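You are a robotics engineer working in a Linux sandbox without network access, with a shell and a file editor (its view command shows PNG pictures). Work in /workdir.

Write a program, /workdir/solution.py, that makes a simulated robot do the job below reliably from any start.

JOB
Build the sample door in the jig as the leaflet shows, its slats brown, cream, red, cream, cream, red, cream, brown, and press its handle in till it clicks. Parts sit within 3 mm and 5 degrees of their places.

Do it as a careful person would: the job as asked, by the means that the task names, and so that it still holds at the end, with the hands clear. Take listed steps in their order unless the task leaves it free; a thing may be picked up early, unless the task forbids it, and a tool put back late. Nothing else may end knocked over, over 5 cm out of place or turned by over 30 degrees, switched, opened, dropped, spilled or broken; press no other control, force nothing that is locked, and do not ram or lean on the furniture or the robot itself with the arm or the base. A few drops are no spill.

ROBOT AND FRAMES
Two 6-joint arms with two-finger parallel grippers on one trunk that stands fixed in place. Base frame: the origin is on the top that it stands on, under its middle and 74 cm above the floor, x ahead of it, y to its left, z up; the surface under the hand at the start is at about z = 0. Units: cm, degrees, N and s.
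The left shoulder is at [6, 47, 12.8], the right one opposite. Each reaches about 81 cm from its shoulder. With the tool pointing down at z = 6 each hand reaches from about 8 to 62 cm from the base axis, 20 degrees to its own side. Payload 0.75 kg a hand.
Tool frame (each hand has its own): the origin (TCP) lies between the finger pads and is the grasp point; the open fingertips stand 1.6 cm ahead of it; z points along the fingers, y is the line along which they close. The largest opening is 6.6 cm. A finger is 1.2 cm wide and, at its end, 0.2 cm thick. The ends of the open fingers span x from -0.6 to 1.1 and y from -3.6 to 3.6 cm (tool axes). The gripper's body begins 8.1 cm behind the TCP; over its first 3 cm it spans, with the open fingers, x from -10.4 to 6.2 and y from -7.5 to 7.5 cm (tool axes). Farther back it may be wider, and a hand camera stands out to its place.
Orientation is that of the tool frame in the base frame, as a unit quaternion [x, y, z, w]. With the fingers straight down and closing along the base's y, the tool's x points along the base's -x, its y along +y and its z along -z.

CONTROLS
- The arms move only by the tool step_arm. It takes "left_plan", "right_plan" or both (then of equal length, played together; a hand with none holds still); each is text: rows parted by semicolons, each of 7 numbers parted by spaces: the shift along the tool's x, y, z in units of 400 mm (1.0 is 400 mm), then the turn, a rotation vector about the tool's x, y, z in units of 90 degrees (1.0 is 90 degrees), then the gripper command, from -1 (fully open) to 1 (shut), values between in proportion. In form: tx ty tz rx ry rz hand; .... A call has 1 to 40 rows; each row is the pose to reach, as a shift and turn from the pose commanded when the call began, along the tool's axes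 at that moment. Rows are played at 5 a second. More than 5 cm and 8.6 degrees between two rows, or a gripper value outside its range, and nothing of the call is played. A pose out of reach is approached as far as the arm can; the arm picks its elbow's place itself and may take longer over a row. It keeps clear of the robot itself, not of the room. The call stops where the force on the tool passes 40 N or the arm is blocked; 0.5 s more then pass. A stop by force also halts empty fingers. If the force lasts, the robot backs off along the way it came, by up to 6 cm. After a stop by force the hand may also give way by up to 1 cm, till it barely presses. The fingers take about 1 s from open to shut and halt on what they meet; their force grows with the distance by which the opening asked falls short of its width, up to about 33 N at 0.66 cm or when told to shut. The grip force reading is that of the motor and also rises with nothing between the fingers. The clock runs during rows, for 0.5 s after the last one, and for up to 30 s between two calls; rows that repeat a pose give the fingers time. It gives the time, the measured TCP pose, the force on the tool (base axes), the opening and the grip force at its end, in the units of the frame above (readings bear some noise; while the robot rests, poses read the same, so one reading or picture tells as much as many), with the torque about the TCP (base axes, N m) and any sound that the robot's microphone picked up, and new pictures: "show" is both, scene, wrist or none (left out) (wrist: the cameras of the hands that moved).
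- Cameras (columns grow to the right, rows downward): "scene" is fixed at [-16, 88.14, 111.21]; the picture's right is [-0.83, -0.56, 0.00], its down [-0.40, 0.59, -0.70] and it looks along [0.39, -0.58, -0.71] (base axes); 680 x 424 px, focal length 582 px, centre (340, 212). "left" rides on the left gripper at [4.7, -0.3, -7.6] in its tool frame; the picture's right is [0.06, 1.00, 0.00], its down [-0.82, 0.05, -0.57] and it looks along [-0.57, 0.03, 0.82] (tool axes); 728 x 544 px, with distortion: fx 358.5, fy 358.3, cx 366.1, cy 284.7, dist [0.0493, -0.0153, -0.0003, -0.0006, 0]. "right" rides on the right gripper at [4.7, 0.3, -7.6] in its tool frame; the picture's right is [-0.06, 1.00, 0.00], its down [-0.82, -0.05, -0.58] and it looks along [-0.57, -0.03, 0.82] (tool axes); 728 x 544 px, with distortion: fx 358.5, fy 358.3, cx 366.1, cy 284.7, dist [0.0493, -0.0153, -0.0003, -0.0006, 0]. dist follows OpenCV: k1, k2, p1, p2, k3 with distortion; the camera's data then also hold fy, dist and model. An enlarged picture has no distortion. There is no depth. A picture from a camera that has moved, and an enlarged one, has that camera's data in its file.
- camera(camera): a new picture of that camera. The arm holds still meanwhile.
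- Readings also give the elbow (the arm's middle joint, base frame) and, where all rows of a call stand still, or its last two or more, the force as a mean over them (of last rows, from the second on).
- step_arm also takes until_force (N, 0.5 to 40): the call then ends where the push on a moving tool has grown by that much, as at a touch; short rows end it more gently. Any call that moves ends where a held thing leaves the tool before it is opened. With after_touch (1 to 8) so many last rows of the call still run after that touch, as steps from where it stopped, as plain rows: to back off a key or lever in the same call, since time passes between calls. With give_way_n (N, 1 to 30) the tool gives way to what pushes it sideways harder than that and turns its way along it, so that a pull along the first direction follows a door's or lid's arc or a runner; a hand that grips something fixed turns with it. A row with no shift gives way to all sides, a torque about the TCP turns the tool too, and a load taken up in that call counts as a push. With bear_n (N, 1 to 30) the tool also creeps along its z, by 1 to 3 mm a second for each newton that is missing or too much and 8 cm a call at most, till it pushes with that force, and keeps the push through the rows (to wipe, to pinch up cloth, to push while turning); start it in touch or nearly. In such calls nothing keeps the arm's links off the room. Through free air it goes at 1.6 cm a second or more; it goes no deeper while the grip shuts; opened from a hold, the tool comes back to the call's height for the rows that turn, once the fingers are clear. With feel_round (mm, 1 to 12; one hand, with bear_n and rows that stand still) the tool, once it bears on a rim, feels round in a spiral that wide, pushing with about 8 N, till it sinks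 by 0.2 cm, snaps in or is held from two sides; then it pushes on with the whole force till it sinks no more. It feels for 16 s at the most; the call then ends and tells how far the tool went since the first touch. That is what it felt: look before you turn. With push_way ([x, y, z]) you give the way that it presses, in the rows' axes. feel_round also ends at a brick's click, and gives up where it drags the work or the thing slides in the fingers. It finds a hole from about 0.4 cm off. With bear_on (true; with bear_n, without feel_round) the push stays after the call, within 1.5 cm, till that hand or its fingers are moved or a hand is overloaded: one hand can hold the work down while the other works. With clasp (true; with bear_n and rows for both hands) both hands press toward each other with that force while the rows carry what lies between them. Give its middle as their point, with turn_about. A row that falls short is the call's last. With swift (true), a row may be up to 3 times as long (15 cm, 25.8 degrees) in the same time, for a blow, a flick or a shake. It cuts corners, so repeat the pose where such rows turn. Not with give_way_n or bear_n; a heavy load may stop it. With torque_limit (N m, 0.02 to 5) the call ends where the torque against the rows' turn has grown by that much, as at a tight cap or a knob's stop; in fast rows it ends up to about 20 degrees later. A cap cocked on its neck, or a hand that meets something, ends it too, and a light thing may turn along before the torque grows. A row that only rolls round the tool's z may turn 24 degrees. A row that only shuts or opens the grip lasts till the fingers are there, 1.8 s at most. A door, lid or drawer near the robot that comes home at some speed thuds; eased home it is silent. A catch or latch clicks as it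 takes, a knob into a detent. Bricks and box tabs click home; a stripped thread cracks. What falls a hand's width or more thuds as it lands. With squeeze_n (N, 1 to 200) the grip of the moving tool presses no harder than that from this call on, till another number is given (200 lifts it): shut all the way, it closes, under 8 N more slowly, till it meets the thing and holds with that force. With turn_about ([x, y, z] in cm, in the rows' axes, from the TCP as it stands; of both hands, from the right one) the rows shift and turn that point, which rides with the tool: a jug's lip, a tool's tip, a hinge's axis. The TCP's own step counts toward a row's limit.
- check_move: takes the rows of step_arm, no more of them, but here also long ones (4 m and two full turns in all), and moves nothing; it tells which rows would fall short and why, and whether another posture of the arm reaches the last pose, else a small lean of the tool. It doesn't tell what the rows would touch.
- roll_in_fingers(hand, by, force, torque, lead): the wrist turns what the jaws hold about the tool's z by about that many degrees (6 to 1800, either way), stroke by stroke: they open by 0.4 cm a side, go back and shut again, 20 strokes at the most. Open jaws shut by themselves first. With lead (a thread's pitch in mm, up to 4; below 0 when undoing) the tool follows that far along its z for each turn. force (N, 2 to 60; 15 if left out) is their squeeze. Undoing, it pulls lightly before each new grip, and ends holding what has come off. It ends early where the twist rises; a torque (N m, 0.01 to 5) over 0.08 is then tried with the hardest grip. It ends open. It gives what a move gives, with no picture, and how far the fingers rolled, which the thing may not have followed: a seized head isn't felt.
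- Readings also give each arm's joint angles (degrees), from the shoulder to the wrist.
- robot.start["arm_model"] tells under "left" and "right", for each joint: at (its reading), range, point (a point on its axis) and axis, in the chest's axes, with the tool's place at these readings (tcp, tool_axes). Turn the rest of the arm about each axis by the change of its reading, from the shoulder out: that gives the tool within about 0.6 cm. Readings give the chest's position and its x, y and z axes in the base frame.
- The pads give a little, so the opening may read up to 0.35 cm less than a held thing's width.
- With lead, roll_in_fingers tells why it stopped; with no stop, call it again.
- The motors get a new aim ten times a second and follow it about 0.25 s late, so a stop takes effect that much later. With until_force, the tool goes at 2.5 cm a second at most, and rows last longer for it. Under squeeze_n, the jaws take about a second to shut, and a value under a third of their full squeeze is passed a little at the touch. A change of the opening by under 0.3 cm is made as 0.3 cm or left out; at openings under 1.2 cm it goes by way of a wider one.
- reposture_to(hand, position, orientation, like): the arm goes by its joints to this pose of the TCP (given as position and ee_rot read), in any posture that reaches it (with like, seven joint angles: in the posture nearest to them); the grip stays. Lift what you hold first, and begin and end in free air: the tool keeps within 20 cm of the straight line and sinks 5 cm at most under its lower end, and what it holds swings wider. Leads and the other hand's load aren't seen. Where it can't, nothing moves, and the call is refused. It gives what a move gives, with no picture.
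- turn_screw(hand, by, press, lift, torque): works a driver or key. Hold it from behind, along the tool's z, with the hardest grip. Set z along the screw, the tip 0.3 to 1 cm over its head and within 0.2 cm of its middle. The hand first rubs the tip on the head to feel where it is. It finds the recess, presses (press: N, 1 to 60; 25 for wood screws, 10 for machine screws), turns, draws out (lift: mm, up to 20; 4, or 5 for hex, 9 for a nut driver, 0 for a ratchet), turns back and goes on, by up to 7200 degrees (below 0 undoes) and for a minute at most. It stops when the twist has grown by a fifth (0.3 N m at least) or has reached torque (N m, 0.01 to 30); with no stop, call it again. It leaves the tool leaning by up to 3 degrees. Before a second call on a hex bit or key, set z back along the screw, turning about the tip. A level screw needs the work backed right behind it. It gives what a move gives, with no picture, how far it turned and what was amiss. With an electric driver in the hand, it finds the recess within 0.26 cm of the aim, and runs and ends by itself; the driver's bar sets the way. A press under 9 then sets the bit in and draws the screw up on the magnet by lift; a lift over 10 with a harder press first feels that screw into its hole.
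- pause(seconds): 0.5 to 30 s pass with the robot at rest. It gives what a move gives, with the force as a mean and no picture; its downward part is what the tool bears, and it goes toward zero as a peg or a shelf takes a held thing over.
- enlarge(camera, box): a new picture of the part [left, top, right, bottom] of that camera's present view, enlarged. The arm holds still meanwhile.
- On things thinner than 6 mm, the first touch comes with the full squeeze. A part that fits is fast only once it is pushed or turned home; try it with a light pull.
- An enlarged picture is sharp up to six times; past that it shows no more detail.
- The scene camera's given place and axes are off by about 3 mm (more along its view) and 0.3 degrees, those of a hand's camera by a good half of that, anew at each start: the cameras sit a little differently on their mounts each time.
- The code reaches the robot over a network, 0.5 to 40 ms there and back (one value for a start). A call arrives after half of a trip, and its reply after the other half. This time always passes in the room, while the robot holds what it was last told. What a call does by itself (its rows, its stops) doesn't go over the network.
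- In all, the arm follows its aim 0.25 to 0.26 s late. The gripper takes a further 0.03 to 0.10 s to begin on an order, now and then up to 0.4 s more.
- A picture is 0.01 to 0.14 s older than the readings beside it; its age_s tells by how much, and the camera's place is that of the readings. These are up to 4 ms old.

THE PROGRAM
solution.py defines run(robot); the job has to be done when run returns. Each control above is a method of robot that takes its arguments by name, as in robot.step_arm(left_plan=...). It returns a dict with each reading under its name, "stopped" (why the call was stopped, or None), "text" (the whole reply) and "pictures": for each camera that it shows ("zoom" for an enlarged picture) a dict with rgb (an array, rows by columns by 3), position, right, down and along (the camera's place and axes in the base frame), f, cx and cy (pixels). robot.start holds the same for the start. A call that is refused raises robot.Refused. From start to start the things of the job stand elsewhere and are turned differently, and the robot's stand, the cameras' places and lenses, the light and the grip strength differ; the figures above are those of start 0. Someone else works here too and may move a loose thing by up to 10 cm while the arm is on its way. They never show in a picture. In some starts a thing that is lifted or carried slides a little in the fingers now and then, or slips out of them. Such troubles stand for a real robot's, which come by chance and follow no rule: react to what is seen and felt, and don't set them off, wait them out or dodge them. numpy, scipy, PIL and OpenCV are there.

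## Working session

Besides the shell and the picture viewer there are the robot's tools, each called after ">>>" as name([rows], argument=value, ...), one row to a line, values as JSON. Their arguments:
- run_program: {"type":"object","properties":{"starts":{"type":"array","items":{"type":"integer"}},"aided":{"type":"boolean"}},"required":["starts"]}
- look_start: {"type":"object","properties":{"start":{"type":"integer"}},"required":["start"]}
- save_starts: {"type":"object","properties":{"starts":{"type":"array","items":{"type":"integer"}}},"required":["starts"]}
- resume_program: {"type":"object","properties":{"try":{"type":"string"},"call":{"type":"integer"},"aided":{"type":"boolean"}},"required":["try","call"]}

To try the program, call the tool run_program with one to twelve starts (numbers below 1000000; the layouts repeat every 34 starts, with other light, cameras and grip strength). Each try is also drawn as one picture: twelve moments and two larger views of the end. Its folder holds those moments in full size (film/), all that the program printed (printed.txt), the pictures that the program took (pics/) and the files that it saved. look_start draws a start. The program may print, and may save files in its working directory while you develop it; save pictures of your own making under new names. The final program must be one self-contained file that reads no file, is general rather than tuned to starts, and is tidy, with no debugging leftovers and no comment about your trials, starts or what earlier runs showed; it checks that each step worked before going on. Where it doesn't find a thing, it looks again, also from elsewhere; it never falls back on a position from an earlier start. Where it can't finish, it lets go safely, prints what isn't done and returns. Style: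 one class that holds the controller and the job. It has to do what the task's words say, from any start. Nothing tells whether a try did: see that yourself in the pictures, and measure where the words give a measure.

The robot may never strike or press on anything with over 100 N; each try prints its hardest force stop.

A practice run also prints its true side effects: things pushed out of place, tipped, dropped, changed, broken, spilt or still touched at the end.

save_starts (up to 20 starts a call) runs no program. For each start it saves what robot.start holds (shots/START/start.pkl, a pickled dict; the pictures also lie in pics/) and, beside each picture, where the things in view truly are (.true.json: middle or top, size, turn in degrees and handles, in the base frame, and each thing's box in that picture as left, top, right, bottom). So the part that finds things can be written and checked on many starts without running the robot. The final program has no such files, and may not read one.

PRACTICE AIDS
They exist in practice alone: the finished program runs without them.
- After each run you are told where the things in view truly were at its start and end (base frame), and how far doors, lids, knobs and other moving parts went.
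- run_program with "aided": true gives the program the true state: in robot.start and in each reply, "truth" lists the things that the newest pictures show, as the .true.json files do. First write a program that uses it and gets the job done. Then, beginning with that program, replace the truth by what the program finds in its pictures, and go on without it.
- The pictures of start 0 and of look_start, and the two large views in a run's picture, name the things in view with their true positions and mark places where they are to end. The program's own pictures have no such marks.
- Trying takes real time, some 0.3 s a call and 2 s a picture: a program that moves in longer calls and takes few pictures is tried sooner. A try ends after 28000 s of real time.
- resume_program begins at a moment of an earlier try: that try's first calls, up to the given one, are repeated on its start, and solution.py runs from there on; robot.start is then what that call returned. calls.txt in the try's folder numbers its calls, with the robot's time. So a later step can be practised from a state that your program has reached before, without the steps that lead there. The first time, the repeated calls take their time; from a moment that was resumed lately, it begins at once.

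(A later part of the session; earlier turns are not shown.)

>>> run_program(starts=[115,116,117,118,119,120,121,122,123,124,125,126])

```text
start 115: the program ran to its end; ended at 1248 s after 767 calls; force stops 0; side effects: none; picture: runs/051_start115/film.png
truly, at the start (base frame, cm): grooved oak stile middle [25.6, -27.3, 1.0], turned -89.0 degrees; grooved oak stile middle [25.4, -41.5, 1.0], turned -114.0 degrees; plain oak rail middle [15.5, 7.4, 1.5], turned -165.0 degrees; walnut slat middle [28.0, 28.7, 0.8], turned -91.0 degrees; maple slat middle [15.6, 20.1, 0.8], turned -74.0 degrees; cherry slat middle [39.4, 28.1, 0.8], turned -96.0 degrees; maple slat middle [44.8, 19.3, 0.8], turned 86.0 degrees; plain oak rail middle [-6.2, -20.0, 1.5], turned -68.0 degrees; maple slat middle [43.2, -0.4, 0.8], turned 146.0 degrees; cherry slat middle [4.9, 23.8, 0.8], turned -128.0 degrees; maple slat middle [23.2, 24.2, 0.8], turned 80.0 degrees; walnut slat middle [33.4, 25.3, 0.8], turned -79.0 degrees; slotted oak rail middle [30.5, -20.2, 1.5], turned 4.0 degrees; brass carrying handle middle [9.3, -9.9, 0.7], turned -114.0 degrees; leaflet middle [57.4, 33.0, 13.3], turned -90.0 degrees
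truly, at the end (base frame, cm): grooved oak stile middle [31.0, -9.1, 12.8], turned -90.0 degrees; grooved oak stile middle [31.0, 9.1, 12.8], turned 90.0 degrees; plain oak rail middle [31.0, -0.1, 13.9], turned -90.0 degrees; walnut slat middle [31.0, -0.1, 20.9], turned 90.0 degrees; maple slat middle [31.0, -0.1, 11.6], turned 90.0 degrees; cherry slat middle [31.0, 0.0, 10.0], turned -90.0 degrees; maple slat middle [31.0, -0.1, 19.3], turned -90.0 degrees; plain oak rail middle [31.0, 0.0, 4.5], turned 90.0 degrees; maple slat middle [31.0, -0.1, 16.2], turned -90.0 degrees; cherry slat middle [31.0, -0.1, 17.7], turned 90.0 degrees; maple slat middle [31.0, 0.0, 8.4], turned -90.0 degrees; walnut slat middle [31.0, 0.0, 6.8], turned 90.0 degrees; slotted oak rail middle [31.0, 0.0, 23.2], turned -90.0 degrees; brass carrying handle middle [31.0, 0.0, 25.9], turned -89.0 degrees; leaflet middle [57.4, 33.0, 13.3], turned -90.0 degrees
Setback with 2 parts in place: the rail isn't where it was.
Setback with 4 parts in place: no free way for the right arm.
Setback with 12 parts in place: the left arm was stopped on its way.
The door is built and its handle has clicked in.
The tops of the stiles are within 1.2 mm of their places.

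start 116: the program ran to its end; ended at 1050 s after 719 calls; force stops 0; side effects: none; picture: runs/051_start116/film.png
truly, at the start (base frame, cm): grooved oak stile middle [42.8, -30.7, 1.0], turned -93.0 degrees; grooved oak stile middle [42.1, -39.5, 1.0], turned -105.0 degrees; plain oak rail middle [17.4, -5.4, 1.5], turned 86.0 degrees; walnut slat middle [55.3, -7.5, 0.8], turned -11.0 degrees; maple slat middle [16.2, 14.8, 0.8], turned -72.0 degrees; cherry slat middle [51.5, 30.5, 0.8], turned -89.0 degrees; maple slat middle [38.5, 30.1, 0.8], turned -73.0 degrees; plain oak rail middle [7.8, -29.1, 1.5], turned 51.0 degrees; maple slat middle [55.3, 32.1, 0.8], turned -86.0 degrees; cherry slat middle [24.3, 34.5, 0.8], turned 86.0 degrees; maple slat middle [26.6, 2.0, 0.8], turned 56.0 degrees; walnut slat middle [53.4, 11.3, 0.8], turned -106.0 degrees; slotted oak rail middle [61.9, -18.2, 1.5], turned -22.0 degrees; brass carrying handle middle [41.1, -22.6, 0.7], turned 20.0 degrees; leaflet middle [67.8, 32.5, 13.3], turned -90.0 degrees
truly, at the end (base frame, cm): grooved oak stile middle [41.0, 9.1, 12.8], turned 90.0 degrees; grooved oak stile middle [41.0, -9.1, 12.8], turned -90.0 degrees; plain oak rail middle [41.0, 0.0, 4.5], turned 90.0 degrees; walnut slat middle [41.0, 0.0, 6.8], turned -90.0 degrees; maple slat middle [41.0, 0.0, 8.4], turned 90.0 degrees; cherry slat middle [41.0, 0.0, 17.7], turned 90.0 degrees; maple slat middle [41.0, 0.0, 16.2], turned 90.0 degrees; plain oak rail middle [41.0, 0.0, 13.9], turned 90.0 degrees; maple slat middle [41.0, 0.0, 19.3], turned -90.0 degrees; cherry slat middle [41.0, 0.0, 10.0], turned 90.0 degrees; maple slat middle [41.0, 0.0, 11.6], turned 90.0 degrees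; walnut slat middle [41.0, 0.0, 20.9], turned 90.0 degrees; slotted oak rail middle [41.0, 0.0, 23.2], turned -90.0 degrees; brass carrying handle middle [41.0, 0.0, 25.9], turned 89.0 degrees
Setback with 10 parts in place: the slat has slid too far to be handed over like this.
The door is built and its handle has clicked in.
The tops of the stiles are within 0.8 mm of their places.

start 117: the program ran to its end; ended at 1097 s after 715 calls; force stops 0; side effects: none; picture: runs/051_start117/film.png
truly, at the start (base frame, cm): grooved oak stile middle [42.4, -33.8, 1.0], turned -85.0 degrees; grooved oak stile middle [34.7, -45.9, 1.0], turned -65.0 degrees; plain oak rail middle [21.2, -4.0, 1.5], turned 89.0 degrees; walnut slat middle [40.3, 35.9, 0.8], turned 90.0 degrees; maple slat middle [10.2, 11.9, 0.8], turned -102.0 degrees; cherry slat middle [28.5, 11.1, 0.8], turned 16.0 degrees; maple slat middle [44.0, 16.0, 0.8], turned 115.0 degrees; plain oak rail middle [13.4, -26.9, 1.5], turned 78.0 degrees; maple slat middle [50.1, 26.0, 0.8], turned -90.0 degrees; cherry slat middle [19.5, 29.1, 0.8], turned -79.0 degrees; maple slat middle [30.2, 24.7, 0.8], turned -105.0 degrees; walnut slat middle [35.9, 24.9, 0.8], turned -92.0 degrees; slotted oak rail middle [33.3, -25.9, 1.5], turned 5.0 degrees; brass carrying handle middle [51.4, -19.6, 0.7], turned 138.0 degrees; leaflet middle [62.4, 28.0, 13.3], turned -90.0 degrees
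truly, at the end (base frame, cm): grooved oak stile middle [36.0, -14.1, 12.8], turned -90.0 degrees; grooved oak stile middle [36.0, 4.1, 12.8], turned 90.0 degrees; plain oak rail middle [36.0, -5.0, 13.9], turned 90.0 degrees; walnut slat middle [36.0, -5.0, 6.8], turned -90.0 degrees; maple slat middle [36.0, -5.0, 11.6], turned -90.0 degrees; cherry slat middle [36.0, -5.0, 10.0], turned -90.0 degrees; maple slat middle [36.0, -5.0, 16.2], turned 90.0 degrees; plain oak rail middle [36.0, -5.0, 4.5], turned -90.0 degrees; maple slat middle [36.0, -5.0, 19.3], turned -90.0 degrees; cherry slat middle [36.0, -5.0, 17.7], turned 90.0 degrees; maple slat middle [36.0, -5.0, 8.4], turned 90.0 degrees; walnut slat middle [36.0, -4.9, 20.9], turned -90.0 degrees; slotted oak rail middle [36.0, -4.9, 23.2], turned -90.0 degrees; brass carrying handle middle [36.0, -4.9, 25.9], turned 89.0 degrees; leaflet middle [62.4, 28.0, 13.3], turned -90.0 degrees
Setback with 12 parts in place: the slotted rail isn't where it was.
The door is built and its handle has clicked in.
The tops of the stiles are within 1.4 mm of their places.

start 118: the program ran to its end; ended at 2662 s after 1444 calls; force stops 0; side effects: none; picture: runs/051_start118/film.png
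truly, at the start (base frame, cm): grooved oak stile middle [51.5, -31.6, 1.0], turned -96.0 degrees; grooved oak stile middle [50.0, -40.2, 1.0], turned -95.0 degrees; plain oak rail middle [19.9, -24.3, 1.5], turned 113.0 degrees; walnut slat middle [47.3, 18.8, 0.8], turned 4.0 degrees; maple slat middle [25.2, 41.9, 0.8], turned 172.0 degrees; cherry slat middle [48.5, 30.5, 0.8], turned -78.0 degrees; maple slat middle [37.9, 31.0, 0.8], turned -90.0 degrees; plain oak rail middle [26.5, -42.0, 1.5], turned 111.0 degrees; maple slat middle [55.0, 30.6, 0.8], turned -89.0 degrees; cherry slat middle [30.7, 17.1, 0.8], turned -80.0 degrees; maple slat middle [6.2, 18.0, 0.8], turned -38.0 degrees; walnut slat middle [41.5, 34.4, 0.8], turned -86.0 degrees; slotted oak rail middle [57.1, -16.0, 1.5], turned -134.0 degrees; brass carrying handle middle [35.7, -18.3, 0.7], turned 25.0 degrees; leaflet middle [67.4, 33.0, 13.3], turned -90.0 degrees
truly, at the end (base frame, cm): grooved oak stile middle [41.0, 9.1, 12.8], turned 90.0 degrees; grooved oak stile middle [41.0, -9.1, 12.8], turned -90.0 degrees; maple slat middle [41.0, 0.0, 8.4], turned 90.0 degrees; plain oak rail middle [41.0, 0.0, 4.5], turned 90.0 degrees; cherry slat middle [41.0, 0.0, 10.0], turned -90.0 degrees; maple slat middle [41.0, 0.0, 11.6], turned -90.0 degrees; walnut slat middle [41.0, -0.1, 6.8], turned -90.0 degrees; slotted oak rail middle [41.0, 0.0, 23.2], turned 90.0 degrees; brass carrying handle middle [44.5, -26.4, 2.1], turned 48.0 degrees; leaflet middle [67.4, 33.0, 13.3], turned -90.0 degrees
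Setback with 0 parts in place: the stile isn't where it was.
Setback with 0 parts in place: the stile has slipped out of the right hand.
Setback with 0 parts in place: the stile has slipped out of the right hand.
Setback with 7 parts in place: the right arm was stopped on its way.
Setback with 8 parts in place: the left arm was stopped on its way.
Setback with 13 parts in place: the right arm was stopped on its way.
Setback with 13 parts in place: no brass handle is to be seen.
Setback with 13 parts in place: no brass handle is to be seen.
Setback with 13 parts in place: no brass handle is to be seen.
Setback with 13 parts in place: no brass handle is to be seen.
Setback with 13 parts in place: no brass handle is to be seen.
Setback with 13 parts in place: no brass handle is to be seen.
Setback with 13 parts in place: the handle isn't where it was.
Setback with 13 parts in place: no brass handle is to be seen.
Setback with 13 parts in place: no brass handle is to be seen.
Setback with 13 parts in place: no brass handle is to be seen.
Setback with 13 parts in place: no brass handle is to be seen.
Setback with 13 parts in place: the handle isn't where it was.
Setback with 13 parts in place: no brass handle is to be seen.
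Setback with 13 parts in place: no brass handle is to be seen.
Setback with 13 parts in place: no brass handle is to be seen.
Setback with 13 parts in place: no brass handle is to be seen.
Setback with 13 parts in place: no brass handle is to be seen.
Setback with 13 parts in place: no brass handle is to be seen.
Setback with 13 parts in place: no brass handle is to be seen.
Not done: the handle can't be brought into its place. Not in place: brass handle.

start 119: the program ran to its end; ended at 1130 s after 749 calls; force stops 0; side effects: none; picture: runs/051_start119/film.png
truly, at the start (base frame, cm): grooved oak stile middle [49.2, -32.9, 1.0], turned -68.0 degrees; grooved oak stile middle [42.3, -46.5, 1.0], turned -109.0 degrees; plain oak rail middle [6.9, -14.7, 1.5], turned 154.0 degrees; walnut slat middle [24.0, 34.2, 0.8], turned -82.0 degrees; maple slat middle [22.1, 14.5, 0.8], turned 89.0 degrees; cherry slat middle [35.1, 16.1, 0.8], turned -6.0 degrees; maple slat middle [35.3, 24.1, 0.8], turned -157.0 degrees; plain oak rail middle [19.7, -40.2, 1.5], turned 91.0 degrees; maple slat middle [48.2, 20.2, 0.8], turned 89.0 degrees; cherry slat middle [16.5, 30.3, 0.8], turned 74.0 degrees; maple slat middle [4.8, 17.1, 0.8], turned 125.0 degrees; walnut slat middle [50.3, -3.3, 0.8], turned 87.0 degrees; slotted oak rail middle [57.1, -10.3, 1.5], turned -109.0 degrees; brass carrying handle middle [29.3, -19.3, 0.8], turned -89.0 degrees; leaflet middle [62.7, 27.3, 13.3], turned -90.0 degrees
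truly, at the end (base frame, cm): grooved oak stile middle [36.0, 4.1, 12.8], turned 90.0 degrees; grooved oak stile middle [36.0, -14.1, 12.8], turned -90.0 degrees; plain oak rail middle [36.0, -5.0, 4.5], turned 90.0 degrees; walnut slat middle [36.0, -5.1, 20.9], turned -90.0 degrees; maple slat middle [36.0, -5.0, 19.3], turned -90.0 degrees; cherry slat middle [36.0, -5.0, 17.7], turned -90.0 degrees; maple slat middle [36.0, -5.0, 8.4], turned -90.0 degrees; plain oak rail middle [36.0, -5.0, 13.9], turned -90.0 degrees; maple slat middle [36.0, -5.0, 11.6], turned -90.0 degrees; cherry slat middle [36.0, -5.0, 10.0], turned 90.0 degrees; maple slat middle [36.0, -5.0, 16.2], turned 90.0 degrees; walnut slat middle [36.0, -5.0, 6.8], turned 90.0 degrees; slotted oak rail middle [36.0, -5.1, 23.2], turned -90.0 degrees; brass carrying handle middle [36.0, -5.1, 25.9], turned 89.0 degrees; leaflet middle [62.7, 27.3, 13.3], turned -90.0 degrees
Setback with 7 parts in place: no free way for the left arm.
Setback with 8 parts in place: the slat has slipped out of the left hand.
The door is built and its handle has clicked in.
The tops of the stiles are within 1.1 mm of their places.

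start 120: the program ran to its end; ended at 1292 s after 844 calls; force stops 0; side effects: none; picture: runs/051_start120/film.png
truly, at the start (base frame, cm): grooved oak stile middle [42.3, -40.1, 1.0], turned -78.0 degrees; grooved oak stile middle [50.6, -51.1, 1.0], turned -72.0 degrees; plain oak rail middle [14.2, -18.2, 1.5], turned -180.0 degrees; walnut slat middle [45.0, 23.7, 0.8], turned -81.0 degrees; maple slat middle [27.6, 7.0, 0.8], turned -87.0 degrees; cherry slat middle [49.7, 17.8, 0.8], turned -92.0 degrees; maple slat middle [33.0, 18.6, 0.8], turned 80.0 degrees; plain oak rail middle [11.5, -31.1, 1.5], turned -53.0 degrees; maple slat middle [54.5, 29.6, 0.8], turned -95.0 degrees; cherry slat middle [22.1, 33.2, 0.8], turned -137.0 degrees; maple slat middle [15.7, 9.3, 0.8], turned 120.0 degrees; walnut slat middle [58.3, -1.5, 0.8], turned 174.0 degrees; slotted oak rail middle [57.9, -14.5, 1.5], turned 104.0 degrees; brass carrying handle middle [28.5, -12.5, 0.7], turned -54.0 degrees; leaflet middle [67.3, 23.4, 13.3], turned -90.0 degrees
truly, at the end (base frame, cm): grooved oak stile middle [41.0, -0.9, 12.8], turned 90.0 degrees; grooved oak stile middle [41.0, -19.1, 12.8], turned -90.0 degrees; plain oak rail middle [41.0, -10.0, 4.5], turned -90.0 degrees; walnut slat middle [41.0, -10.0, 6.8], turned 90.0 degrees; maple slat middle [41.0, -10.0, 8.4], turned -90.0 degrees; cherry slat middle [41.0, -10.0, 10.0], turned -90.0 degrees; maple slat middle [41.0, -10.0, 11.6], turned 90.0 degrees; plain oak rail middle [41.0, -10.0, 13.9], turned -90.0 degrees; maple slat middle [41.0, -10.0, 19.3], turned 90.0 degrees; cherry slat middle [41.0, -10.0, 17.7], turned -90.0 degrees; maple slat middle [41.0, -10.0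, 16.2], turned 90.0 degrees; walnut slat middle [41.0, -10.0, 20.9], turned -90.0 degrees; slotted oak rail middle [41.0, -10.0, 23.2], turned -90.0 degrees; brass carrying handle middle [41.0, -10.0, 25.9], turned 90.0 degrees
Setback with 0 parts in place: the stile isn't in the door.
Setback with 0 parts in place: the stile isn't in the door.
Setback with 2 parts in place: the rail isn't where it was.
Setback with 6 parts in place: the left arm was stopped on its way.
Setback with 7 parts in place: the right arm was stopped on its way.
Setback with 12 parts in place: the right arm was stopped on its way.
The door is built and its handle has clicked in.
The tops of the stiles are within 1.3 mm of their places.

start 121: the program ran to its end; ended at 1201 s after 769 calls; force stops 0; side effects: none; picture: runs/051_start121/film.png
truly, at the start (base frame, cm): grooved oak stile middle [44.9, -27.8, 1.0], turned -105.0 degrees; grooved oak stile middle [48.9, -41.8, 1.0], turned -85.0 degrees; plain oak rail middle [25.3, 11.7, 1.5], turned 10.0 degrees; walnut slat middle [38.1, 28.4, 0.8], turned -84.0 degrees; maple slat middle [24.6, 30.1, 0.8], turned -89.0 degrees; cherry slat middle [48.4, 18.9, 0.8], turned 94.0 degrees; maple slat middle [9.8, 14.0, 0.8], turned -89.0 degrees; plain oak rail middle [17.9, -27.3, 1.5], turned 52.0 degrees; maple slat middle [53.2, 33.3, 0.8], turned -96.0 degrees; cherry slat middle [27.9, 33.9, 0.8], turned -91.0 degrees; maple slat middle [32.8, 26.5, 0.8], turned -89.0 degrees; walnut slat middle [44.3, 30.8, 0.8], turned -92.0 degrees; slotted oak rail middle [56.0, 0.5, 1.5], turned -88.0 degrees; brass carrying handle middle [15.6, -2.1, 0.7], turned -58.0 degrees
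truly, at the end (base frame, cm): grooved oak stile middle [41.0, 9.1, 12.8], turned 90.0 degrees; grooved oak stile middle [41.0, -9.1, 12.8], turned -90.0 degrees; plain oak rail middle [41.0, 0.0, 4.5], turned 90.0 degrees; walnut slat middle [41.1, 0.0, 20.9], turned 90.0 degrees; maple slat middle [41.0, 0.0, 16.2], turned 90.0 degrees; cherry slat middle [41.0, 0.0, 10.0], turned 90.0 degrees; maple slat middle [41.0, 0.0, 11.6], turned -90.0 degrees; plain oak rail middle [41.0, 0.0, 13.9], turned 90.0 degrees; maple slat middle [41.0, 0.0, 19.3], turned -90.0 degrees; cherry slat middle [41.0, 0.0, 17.7], turned 90.0 degrees; maple slat middle [41.0, 0.0, 8.4], turned 90.0 degrees; walnut slat middle [41.0, 0.0, 6.8], turned 90.0 degrees; slotted oak rail middle [41.0, -0.1, 23.2], turned 90.0 degrees; brass carrying handle middle [41.0, -0.1, 25.9], turned 91.0 degrees
Setback with 6 parts in place: the left hand doesn't get to the slat.
The door is built and its handle has clicked in.
Squaring the door: the door isn't made out in its jig.
The tops of the stiles are within 1.2 mm of their places.

start 122: the program ran to its end; ended at 1292 s after 846 calls; force stops 0; side effects: none; picture: runs/051_start122/film.png
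truly, at the start (base frame, cm): grooved oak stile middle [34.5, -38.1, 1.0], turned -81.0 degrees; grooved oak stile middle [42.8, -48.1, 1.0], turned -92.0 degrees; plain oak rail middle [18.7, -21.7, 1.5], turned 104.0 degrees; walnut slat middle [49.0, 31.1, 0.8], turned -82.0 degrees; maple slat middle [38.7, 8.2, 0.8], turned 13.0 degrees; cherry slat middle [63.5, -1.2, 0.8], turned 3.0 degrees; maple slat middle [35.6, 23.1, 0.8], turned -87.0 degrees; plain oak rail middle [34.7, -57.6, 1.5], turned 18.0 degrees; maple slat middle [54.2, 18.2, 0.8], turned -85.0 degrees; cherry slat middle [19.6, 18.4, 0.8], turned -82.0 degrees; maple slat middle [28.0, 21.2, 0.8], turned 79.0 degrees; walnut slat middle [40.0, 24.4, 0.8], turned -94.0 degrees; slotted oak rail middle [65.5, -12.8, 1.5], turned -102.0 degrees; brass carrying handle middle [26.7, -5.6, 0.7], turned 120.0 degrees; leaflet middle [67.4, 23.0, 13.3], turned -90.0 degrees
truly, at the end (base frame, cm): grooved oak stile middle [41.0, -0.9, 12.8], turned 90.0 degrees; grooved oak stile middle [41.0, -19.1, 12.8], turned -90.0 degrees; plain oak rail middle [41.0, -10.0, 13.9], turned -90.0 degrees; walnut slat middle [41.0, -9.9, 20.9], turned 90.0 degrees; maple slat middle [41.0, -10.0, 16.2], turned 90.0 degrees; cherry slat middle [41.0, -10.0, 10.0], turned -90.0 degrees; maple slat middle [41.0, -10.0, 19.3], turned -90.0 degrees; plain oak rail middle [41.0, -10.0, 4.5], turned -90.0 degrees; maple slat middle [41.0, -10.0, 11.6], turned 90.0 degrees; cherry slat middle [41.0, -10.0, 17.7], turned -90.0 degrees; maple slat middle [41.0, -10.0, 8.4], turned 90.0 degrees; walnut slat middle [41.0, -10.0, 6.8], turned -90.0 degrees; slotted oak rail middle [41.0, -9.9, 23.2], turned 90.0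 degrees; brass carrying handle middle [41.0, -9.9, 25.9], turned 89.0 degrees
Setback with 1 parts in place: the stile isn't in the door.
The door is built and its handle has clicked in.
The tops of the stiles are within 1.1 mm of their places.

start 123: the program ran to its end; ended at 997 s after 670 calls; force stops 0; side effects: none; picture: runs/051_start123/film.png
truly, at the start (base frame, cm): grooved oak stile middle [41.7, -35.5, 1.0], turned -83.0 degrees; grooved oak stile middle [39.9, -46.3, 1.0], turned -98.0 degrees; plain oak rail middle [27.9, -7.5, 1.5], turned 108.0 degrees; walnut slat middle [45.9, 21.8, 0.8], turned -86.0 degrees; maple slat middle [13.4, 27.2, 0.8], turned 59.0 degrees; cherry slat middle [33.3, 14.7, 0.8], turned 179.0 degrees; maple slat middle [16.1, 9.4, 0.8], turned -93.0 degrees; plain oak rail middle [43.6, -26.8, 1.5], turned 8.0 degrees; maple slat middle [57.2, -6.8, 0.8], turned -170.0 degrees; cherry slat middle [27.6, 37.0, 0.8], turned -85.0 degrees; maple slat middle [33.5, 27.4, 0.8], turned -83.0 degrees; walnut slat middle [39.1, 25.6, 0.8], turned -94.0 degrees; slotted oak rail middle [15.4, -13.7, 1.5], turned -79.0 degrees; brass carrying handle middle [18.1, -37.1, 0.7], turned 85.0 degrees; leaflet middle [61.7, 28.7, 13.3], turned -84.0 degrees
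truly, at the end (base frame, cm): grooved oak stile middle [41.0, -14.1, 12.8], turned -90.0 degrees; grooved oak stile middle [41.0, 4.1, 12.8], turned 90.0 degrees; plain oak rail middle [41.0, -5.0, 13.9], turned 90.0 degrees; walnut slat middle [41.0, -5.0, 6.8], turned 90.0 degrees; maple slat middle [41.0, -5.0, 8.4], turned -90.0 degrees; cherry slat middle [41.0, -5.0, 17.7], turned 90.0 degrees; maple slat middle [41.0, -4.9, 19.3], turned -90.0 degrees; plain oak rail middle [41.0, -5.0, 4.5], turned -90.0 degrees; maple slat middle [41.0, -5.0, 11.6], turned -90.0 degrees; cherry slat middle [41.0, -5.0, 10.0], turned 90.0 degrees; maple slat middle [41.0, -5.0, 16.2], turned 90.0 degrees; walnut slat middle [41.0, -4.9, 20.9], turned -90.0 degrees; slotted oak rail middle [41.0, -4.9, 23.2], turned -90.0 degrees; brass carrying handle middle [41.0, -4.9, 25.9], turned 90.0 degrees; leaflet middle [61.7, 28.7, 13.3], turned -84.0 degrees
The door is built and its handle has clicked in.
The tops of the stiles are within 1.1 mm of their places.

start 124: the program ran to its end; ended at 1100 s after 749 calls; force stops 0; side effects: none; picture: runs/051_start124/film.png
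truly, at the start (base frame, cm): grooved oak stile middle [42.5, -33.0, 1.0], turned -72.0 degrees; grooved oak stile middle [40.3, -50.7, 1.0], turned -88.0 degrees; plain oak rail middle [41.6, 8.7, 1.5], turned -4.0 degrees; walnut slat middle [46.3, 22.0, 0.8], turned -83.0 degrees; maple slat middle [38.3, 26.3, 0.8], turned -83.0 degrees; cherry slat middle [50.8, 21.0, 0.8], turned -90.0 degrees; maple slat middle [12.1, 22.7, 0.8], turned -98.0 degrees; plain oak rail middle [10.9, -24.8, 1.5], turned -114.0 degrees; maple slat middle [54.6, 22.9, 0.8], turned -92.0 degrees; cherry slat middle [19.7, 27.0, 0.8], turned 102.0 degrees; maple slat middle [22.9, -3.2, 0.8], turned -28.0 degrees; walnut slat middle [25.7, 14.5, 0.8], turned 178.0 degrees; slotted oak rail middle [26.0, -15.7, 1.5], turned -24.0 degrees; brass carrying handle middle [53.4, -20.1, 0.7], turned -99.0 degrees; leaflet middle [67.2, 22.6, 13.3], turned -89.0 degrees
truly, at the end (base frame, cm): grooved oak stile middle [41.0, -19.1, 12.8], turned -90.0 degrees; grooved oak stile middle [41.0, -0.9, 12.8], turned 90.0 degrees; plain oak rail middle [41.0, -10.0, 13.9], turned 90.0 degrees; walnut slat middle [41.0, -10.0, 6.8], turned 90.0 degrees; maple slat middle [41.0, -10.0, 11.6], turned 90.0 degrees; cherry slat middle [41.0, -10.0, 17.7], turned 90.0 degrees; maple slat middle [41.0, -10.0, 19.3], turned -90.0 degrees; plain oak rail middle [41.0, -10.0, 4.5], turned 90.0 degrees; maple slat middle [41.0, -10.0, 8.4], turned 90.0 degrees; cherry slat middle [41.0, -10.0, 10.0], turned -90.0 degrees; maple slat middle [41.0, -10.0, 16.2], turned 90.0 degrees; walnut slat middle [41.0, -9.9, 20.9], turned 90.0 degrees; slotted oak rail middle [41.0, -9.9, 23.2], turned 90.0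 degrees; brass carrying handle middle [41.0, -9.9, 25.9], turned 90.0 degrees
Setback with 9 parts in place: the slat isn't where it was.
Setback with 12 parts in place: the slotted rail has slipped out of the right hand.
The door is built and its handle has clicked in.
The tops of the stiles are within 1.0 mm of their places.

start 125: the program ran to its end; ended at 1075 s after 750 calls; force stops 0; side effects: none; picture: runs/051_start125/film.png
truly, at the start (base frame, cm): grooved oak stile middle [37.1, -19.1, 1.0], turned -104.0 degrees; grooved oak stile middle [45.4, -28.9, 1.0], turned -90.0 degrees; plain oak rail middle [23.7, 12.9, 1.5], turned -116.0 degrees; walnut slat middle [43.0, 39.8, 0.8], turned -88.0 degrees; maple slat middle [13.9, 29.8, 0.8], turned -109.0 degrees; cherry slat middle [47.9, 38.6, 0.8], turned -80.0 degrees; maple slat middle [39.3, 37.5, 0.8], turned -93.0 degrees; plain oak rail middle [14.2, -29.6, 1.5], turned -175.0 degrees; maple slat middle [50.8, 20.4, 0.8], turned -86.0 degrees; cherry slat middle [25.8, 35.1, 0.8], turned -62.0 degrees; maple slat middle [33.4, 51.4, 0.8], turned 88.0 degrees; walnut slat middle [32.4, 16.4, 0.8], turned -95.0 degrees; slotted oak rail middle [53.3, -36.5, 1.5], turned 178.0 degrees; brass carrying handle middle [54.8, 1.0, 0.7], turned 84.0 degrees
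truly, at the end (base frame, cm): grooved oak stile middle [41.0, 19.1, 12.8], turned 90.0 degrees; grooved oak stile middle [41.0, 0.9, 12.8], turned -90.0 degrees; plain oak rail middle [41.0, 10.0, 4.5], turned -90.0 degrees; walnut slat middle [41.0, 10.0, 6.8], turned -90.0 degrees; maple slat middle [41.0, 10.0, 16.2], turned 90.0 degrees; cherry slat middle [41.0, 10.0, 17.7], turned -90.0 degrees; maple slat middle [41.0, 10.0, 8.4], turned -90.0 degrees; plain oak rail middle [41.0, 10.0, 13.9], turned 90.0 degrees; maple slat middle [41.0, 10.0, 19.3], turned -90.0 degrees; cherry slat middle [41.0, 10.0, 10.0], turned 90.0 degrees; maple slat middle [41.0, 10.0, 11.6], turned 90.0 degrees; walnut slat middle [41.0, 10.0, 20.9], turned -90.0 degrees; slotted oak rail middle [41.0, 9.9, 23.2], turned -90.0 degrees; brass carrying handle middle [41.0, 9.9, 25.9], turned 90.0 degrees; leaflet middle [67.4, 43.0, 13.3], turned -90.0 degrees
The door is built and its handle has clicked in.
The tops of the stiles are within 1.3 mm of their places.

start 126: the program ran to its end; ended at 1181 s after 779 calls; force stops 0; side effects: none; picture: runs/051_start126/film.png
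truly, at the start (base frame, cm): grooved oak stile middle [52.8, -22.9, 1.0], turned -70.0 degrees; grooved oak stile middle [51.5, -37.0, 1.0], turned -65.0 degrees; plain oak rail middle [31.2, 15.7, 1.5], turned -79.0 degrees; walnut slat middle [46.8, 29.5, 0.8], turned -90.0 degrees; maple slat middle [26.0, 35.4, 0.8], turned -88.0 degrees; cherry slat middle [60.5, 1.4, 0.8], turned -11.0 degrees; maple slat middle [40.1, 31.7, 0.8], turned -82.0 degrees; plain oak rail middle [62.8, -8.9, 1.5], turned 165.0 degrees; maple slat middle [52.2, 27.4, 0.8], turned 100.0 degrees; cherry slat middle [30.9, 37.1, 0.8], turned -91.0 degrees; maple slat middle [19.3, 10.5, 0.8], turned -61.0 degrees; walnut slat middle [13.6, 31.2, 0.8], turned -95.0 degrees; slotted oak rail middle [32.0, -7.9, 1.5], turned 81.0 degrees; brass carrying handle middle [28.2, -33.4, 0.7], turned 120.0 degrees; leaflet middle [67.4, 33.0, 13.3], turned -90.0 degrees; orange kit tray middle [37.0, -103.0, 1.8], turned -90.0 degrees
truly, at the end (base frame, cm): grooved oak stile middle [41.0, 9.2, 12.8], turned 90.0 degrees; grooved oak stile middle [41.0, -9.1, 12.8], turned -90.0 degrees; plain oak rail middle [41.0, 0.1, 13.9], turned 90.0 degrees; walnut slat middle [41.0, 0.0, 6.8], turned -90.0 degrees; maple slat middle [41.0, 0.0, 11.6], turned -90.0 degrees; cherry slat middle [41.0, 0.0, 10.0], turned -90.0 degrees; maple slat middle [41.0, 0.1, 19.3], turned 90.0 degrees; plain oak rail middle [41.0, 0.0, 4.5], turned 90.0 degrees; maple slat middle [41.0, 0.0, 16.2], turned -90.0 degrees; cherry slat middle [41.0, 0.0, 17.7], turned -90.0 degrees; maple slat middle [41.0, 0.0, 8.4], turned -90.0 degrees; walnut slat middle [41.0, 0.1, 20.9], turned 90.0 degrees; slotted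 oak rail middle [41.0, 0.2, 23.2], turned -90.0 degrees; brass carrying handle middle [41.0, 0.2, 25.9], turned 91.0 degrees
Setback with 5 parts in place: the slat isn't where it was.
Setback with 8 parts in place: the left arm was stopped on its way.
Setback with 12 parts in place: the right arm was stopped on its way.
The door is built and its handle has clicked in.
The tops of the stiles are within 1.5 mm of their places.
```

```bash
cd /workdir; ls; ls runs | tail -20; cat runs/051_start118/printed.txt | tail -40; cmp solution.py dev/solution_051.py && echo same
```

```text
dev
dump.py
pics
runs
shots
solution.py
src
start0
043_start114
044_start111
045_start104
046_start111
047_start104
048_start104
049_start111
050_start111
051_start115
051_start116
051_start117
051_start118
051_start119
051_start120
051_start121
051_start122
051_start123
051_start124
051_start125
051_start126
Setback with 0 parts in place: the stile isn't where it was.
Setback with 0 parts in place: the stile has slipped out of the right hand.
Setback with 0 parts in place: the stile has slipped out of the right hand.
Setback with 7 parts in place: the right arm was stopped on its way.
Setback with 8 parts in place: the left arm was stopped on its way.
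Setback with 13 parts in place: the right arm was stopped on its way.
Setback with 13 parts in place: no brass handle is to be seen.
Setback with 13 parts in place: no brass handle is to be seen.
Setback with 13 parts in place: no brass handle is to be seen.
Setback with 13 parts in place: no brass handle is to be seen.
Setback with 13 parts in place: no brass handle is to be seen.
Setback with 13 parts in place: no brass handle is to be seen.
Setback with 13 parts in place: the handle isn't where it was.
Setback with 13 parts in place: no brass handle is to be seen.
Setback with 13 parts in place: no brass handle is to be seen.
Setback with 13 parts in place: no brass handle is to be seen.
Setback with 13 parts in place: no brass handle is to be seen.
Setback with 13 parts in place: the handle isn't where it was.
Setback with 13 parts in place: no brass handle is to be seen.
Setback with 13 parts in place: no brass handle is to be seen.
Setback with 13 parts in place: no brass handle is to be seen.
Setback with 13 parts in place: no brass handle is to be seen.
Setback with 13 parts in place: no brass handle is to be seen.
Setback with 13 parts in place: no brass handle is to be seen.
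Setback with 13 parts in place: no brass handle is to be seen.
Not done: the handle can't be brought into its place. Not in place: brass handle.
same
```

View /workdir/runs/051_start118/film.png

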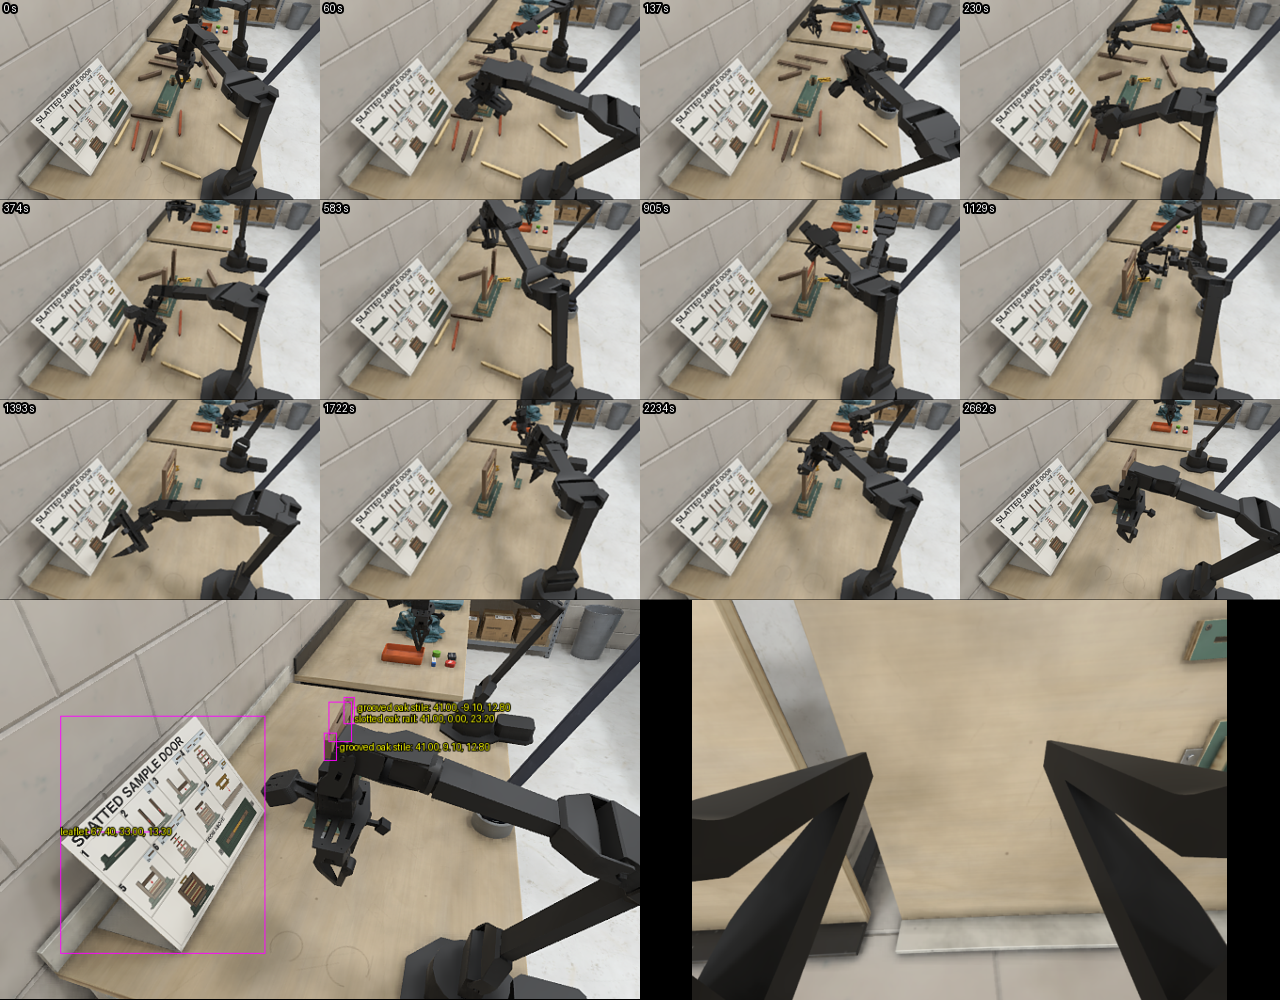

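```bash
cd /workdir; ls runs/051_start118; ls runs/051_start118/film; wc -l runs/051_start118/calls.txt; ls runs/051_start118/pics | wc -l; grep -n -i "stop" runs/051_start118/calls.txt | cut -c1-260 | head -20; head -c 1500 runs/051_start118/calls.txt
```

```text
calls.txt
film
film.png
pics
printed.txt
solution.py
00_0s.png
01_60s.png
02_137s.png
03_230s.png
04_374s.png
05_583s.png
06_905s.png
07_1129s.png
08_1393s.png
09_1722s.png
10_2234s.png
11_2662s.png
1444 runs/051_start118/calls.txt
1206
1 0.8 s reposture_to
2 4.1 s step_arm
3 4.1 s camera
4 6.8 s step_arm
5 6.8 s camera
6 9.4 s step_arm
7 9.5 s camera
8 12.9 s step_arm
9 12.9 s camera
10 16.4 s step_arm
11 16.4 s camera
12 22.2 s step_arm
13 22.2 s camera
14 23.1 s reposture_to
15 24.8 s step_arm
16 24.8 s camera
17 26.5 s step_arm
18 26.5 s camera
19 30.5 s step_arm
20 30.6 s camera
21 32.8 s step_arm
22 32.8 s camera
23 37.5 s step_arm
24 42.3 s step_arm
25 45.4 s step_arm
26 45.4 s camera
27 48.9 s step_arm
28 48.9 s camera
29 54.0 s step_arm
30 54.1 s camera
31 57.0 s step_arm
32 57.1 s camera
33 59.6 s step_arm
34 59.7 s camera
35 62.5 s step_arm
36 62.5 s camera
37 67.7 s step_arm
38 67.8 s camera
39 70.6 s step_arm
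40 70.6 s camera
41 73.5 s step_arm
42 73.5 s camera
43 76.7 s step_arm
44 76.7 s camera
45 81.5 s step_arm
46 81.5 s camera
47 85.8 s step_arm
48 85.8 s camera
49 90.0 s step_arm
50 90.0 s camera
51 95.9 s step_arm
52 96.0 s camera
53 102.7 s step_arm
54 102.7 s camera
55 105.7 s step_arm
56 105.7 s camera
57 112.4 s step_arm
58 113.9 s step_arm
59 114.0 s enlarge
60 115.8 s step_arm
61 116.5 s step_arm
62 117.2 s step_arm
63 118.0 s step_arm
64 118.0 s enlarge
65 120.2 s step_arm
66 120.2 s camera
67 125.8 s step_arm
68 125.9 s camera
69 128.9 s step_arm
70 129.0 s camera
71 137.2 s step_arm
72 137.2 s camera
73 144.1 s step_arm
74 146.2 s step_arm
75 146.2 s enlarge
76 148.0 s step_arm
77 148.8 s step_arm
78 149.6 s step_arm
79 150.5 s step_arm
80 150.5 s enlarge
81 152.0 s step_arm
82 1
```

```bash
cd /workdir; wc -l src/*; grep -n "def \|^class " solution.py | cut -c1-150
```

```text
   417 src/a_geometry.py
   369 src/b_vision.py
   411 src/c_control.py
   252 src/d_survey.py
   201 src/e_grasp.py
   284 src/f_take.py
   366 src/g_seat.py
  2300 total
20:def shift(x, y, z):
26:def turn(axis, angle):
36:def pose_of(step):
45:def step_of(T):
50:def frame(position, axes):
56:def inverse(T):
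60:def carry(T, points):
64:def length(vectors):
68:def among(thing, things):
72:def unit(vectors):
76:def heading_of(vectors):
80:def footing(pose):
85:def apart(A, B):
91:def alike(A, B, far, angle):
96:def between(A, B, shares):
100:def box(x, y, z):
105:def mirrored(boxes, axis):
110:def corners(bounds):
114:def spheres_in(boxes):
125:def edge_sites(boxes, spacing):
153:def top_spots(boxes, up, count=48):
162:def shape(*groups, flips="", spacing=1.5, hollow=0.0):
175:def top_of(model, pose):
179:def solids(pairs):
189:def into_solids(packed, points, chosen=slice(None)):
195:def gap_to(packed, centres, radii, limit=6.0):
205:def hidden(packed, points, eye):
298:def shoulder_of(hand):
302:def link_poses(shoulder, joints):
310:def joints_for(shoulder, tool):
325:def gap_to_box(points, bounds):
329:def own_gap(joints):
339:def load_gap(joints, part):
347:def slack(joints):
352:def gravity_load(joints):
363:def finger_boxes(opening):
370:def finger_spheres(opening):
392:def above_bench(tools):
399:def grasps_for(kind):
422:def view_of(picture):
431:def project(view, points, pose=None):
443:def in_picture(view, pixels, border=3):
447:def sample(image, pixels):
453:def screens_of(view, bodies):
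457:def freedom(movers, about, spread):
463:def visible_sites(view, bodies, others, freedoms):
486:def edge_strength(view, sites, offsets):
498:def edge_candidates(view, sites):
523:def best_match(lines, start, width=150):
542:def fit_edges(views, bodies, others, freedoms):
605:def on_level(view, pixels, height):
613:def on_bench(points):
617:def tints_of(view, bench):
636:def likeness(tints, stuff):
642:def look_up(view, points):
647:def hollow_score(view, model, poses):
656:def shows_slot(view, pose):
669:def outline_score(view, model, stuffs, poses):
684:    def mean(values, weights):
694:def prepare_search(view, bodies, ledges=()):
701:    def open_down_to(height):
727:def guesses(view, model, rest):
745:def polish(view, kind, rest, poses, random):
760:def search(view, kind, rest, random, count=20):
776:def covered(view, thing, others):
785:def overlap(view, thing, other):
803:class Setback(Exception):
807:class Stuck(Exception):
811:class DoorBuilder:
812:    def __init__(self, robot):
828:    def read_pose(self, hand):
831:    def read_joints(self, hand):
834:    def width(self, hand):
837:    def span(self, hand):
841:    def arm_errors(self, hand, errors=None):
846:    def shoulder(self, hand, errors=None):
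851:    def bend(self, hand, read, errors=None):
856:    def mount(self, hand, errors=None):
859:    def camera_pose(self, hand, read, errors=None):
863:    def joints(self, hand):
867:    def tool(self, hand):
870:    def solve(self, hand, tools):
873:    def take_picture(self, hand, points=None):
890:    def screens(self, hand, camera):
898:    def camera_freedom(self, view, riders=()):
909:    def learn(self, free):
918:    def arm_boxes(self, hand, joints=None, opening=None):
923:    def fixed(self):
926:    def things(self):
929:    def room(self, without=()):
942:    def other_arm(self, hand):
947:    def gap_meter(self, hand, pairs, opening=None, held=None):
956:        def gaps(joints):
961:    def gap_to_other(self, hand, joints=None):
966:    def find_path(self, hand, goal, tries=150):
972:        def gaps(joints):
976:        def cost(a, b):
979:        def clear(a, b):
1019:    def send(self, hand, aims):
1039:    def anchor(self, hand):
1050:    def play(self, hand, joints):
1060:    def glide(self, hand, tools, pace=1.5):
1076:    def step_aside(self, hand):
1083:    def settle(self, hand, tool, within=0.12, tries=5):
1111:    def grip(self, hand, opening):
1123:    def follow(self, hand, way):
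1141:    def go(self, hand, goal, then=()):
1156:    def viewpoint(self, hand, points, toward, distance, leeway=15.0, avoid=(), glass=(), without=()):
1190:    def sight_jig(self, view):
1201:    def look_from(self, hand, points, toward, distance, leeway=15.0, zoom=False, without=()):
1214:    def find_jig(self):
1248:    def find_leaflet(self):
1264:    def known(self):
1269:    def missing(self):
1272:    def surplus(self):
1276:    def recheck(self, view, part):
1281:    def possible(self, part):
1286:    def notice(self, view):
1310:    def strays(self, view):
1323:    def tell_rail(self, part, views):
1340:    def locate(self, strays, views):
1367:    def examine(self, strays, view):
1385:    def hunt(self, view):
1395:    def search_bench(self, done, looks):
1421:    def inspect(self, part):
1444:    def survey(self):
1452:    def seat_route(self, part, place):
1458:    def retreat(self, part, tools):
1466:    def seatings(self, hand, part, place, grasps):
1487:    def rows_clear(self, part, seating):
1508:    def good_seatings(self, hand, part, place, grasps, count=12):
1512:    def pickings(self, hand, part, twists=TWISTS[0], pairs=None):
1550:    def hands_fit(self, first, second):
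1558:    def meeting(self, giver, part, first, second, onward):
1580:    def plan_handover(self, giver, part, first, place):
1592:    def plan_relay(self, giver, part, first, place):
1604:    def plan_pick(self, part, place, twists):
1624:    def any_picking(self, part, pairs=None, choices=TWISTS):
1632:    def touching(self, part, point, offsets):
1653:    def holder(self):
1656:    def holds(self, hand, grasp):
1659:    def forget(self, part, spot, spread):
1665:    def mistrust(self, part):
1671:    def sight_loose(self, hand, part, leeway):
1691:    def pick(self, part, picking):
1719:    def drag(self, part):
1749:    def poise(self, hand, tool):
1755:    def lift_off(self, hand, tool):
1761:    def note_hold(self, hand, part, hold, pose):
1770:    def check_hold(self, hand):
1775:    def take(self, kind, stuff, place):
1777:        def matches():
1803:    def make_room(self):
1819:    def sight_held(self, hand, leeway, view=None, bodies=(), freedoms=()):
1852:    def hand_over(self, giver, grasp, meeting):
1886:    def true_grasp(self, part):
1893:    def put_down(self, hand):
1937:    def place_for(self, step):
1944:    def door_axes(self, position):
1947:    def door_play(self, scale=1.0):
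1959:    def mouth(self, part, place):
1971:    def watch(self, part, seating, points):
1993:    def sight_at_door(self, hand, points, leeway):
2006:    def carry_through(self, hand, poses, pace=0.25):
2010:    def thread(self, part, seating):
2024:        def poses(keys):
2043:    def seat(self, part, seating):
2067:    def sight_built(self, view, guesses):
2091:    def hangs(self, part):
2099:    def press(self, part, point, travel):
2120:    def confirm(self):
2147:    def sight_leans(self, views):
2158:    def straighten(self, number, lean):
2183:    def square(self):
2202:    def advance(self):
2224:    def withdraw(self, hand):
2241:    def recover(self):
2254:    def attempt(self, action, *arguments):
2265:    def finish(self):
2274:    def build(self):
2290:def run(robot):
```

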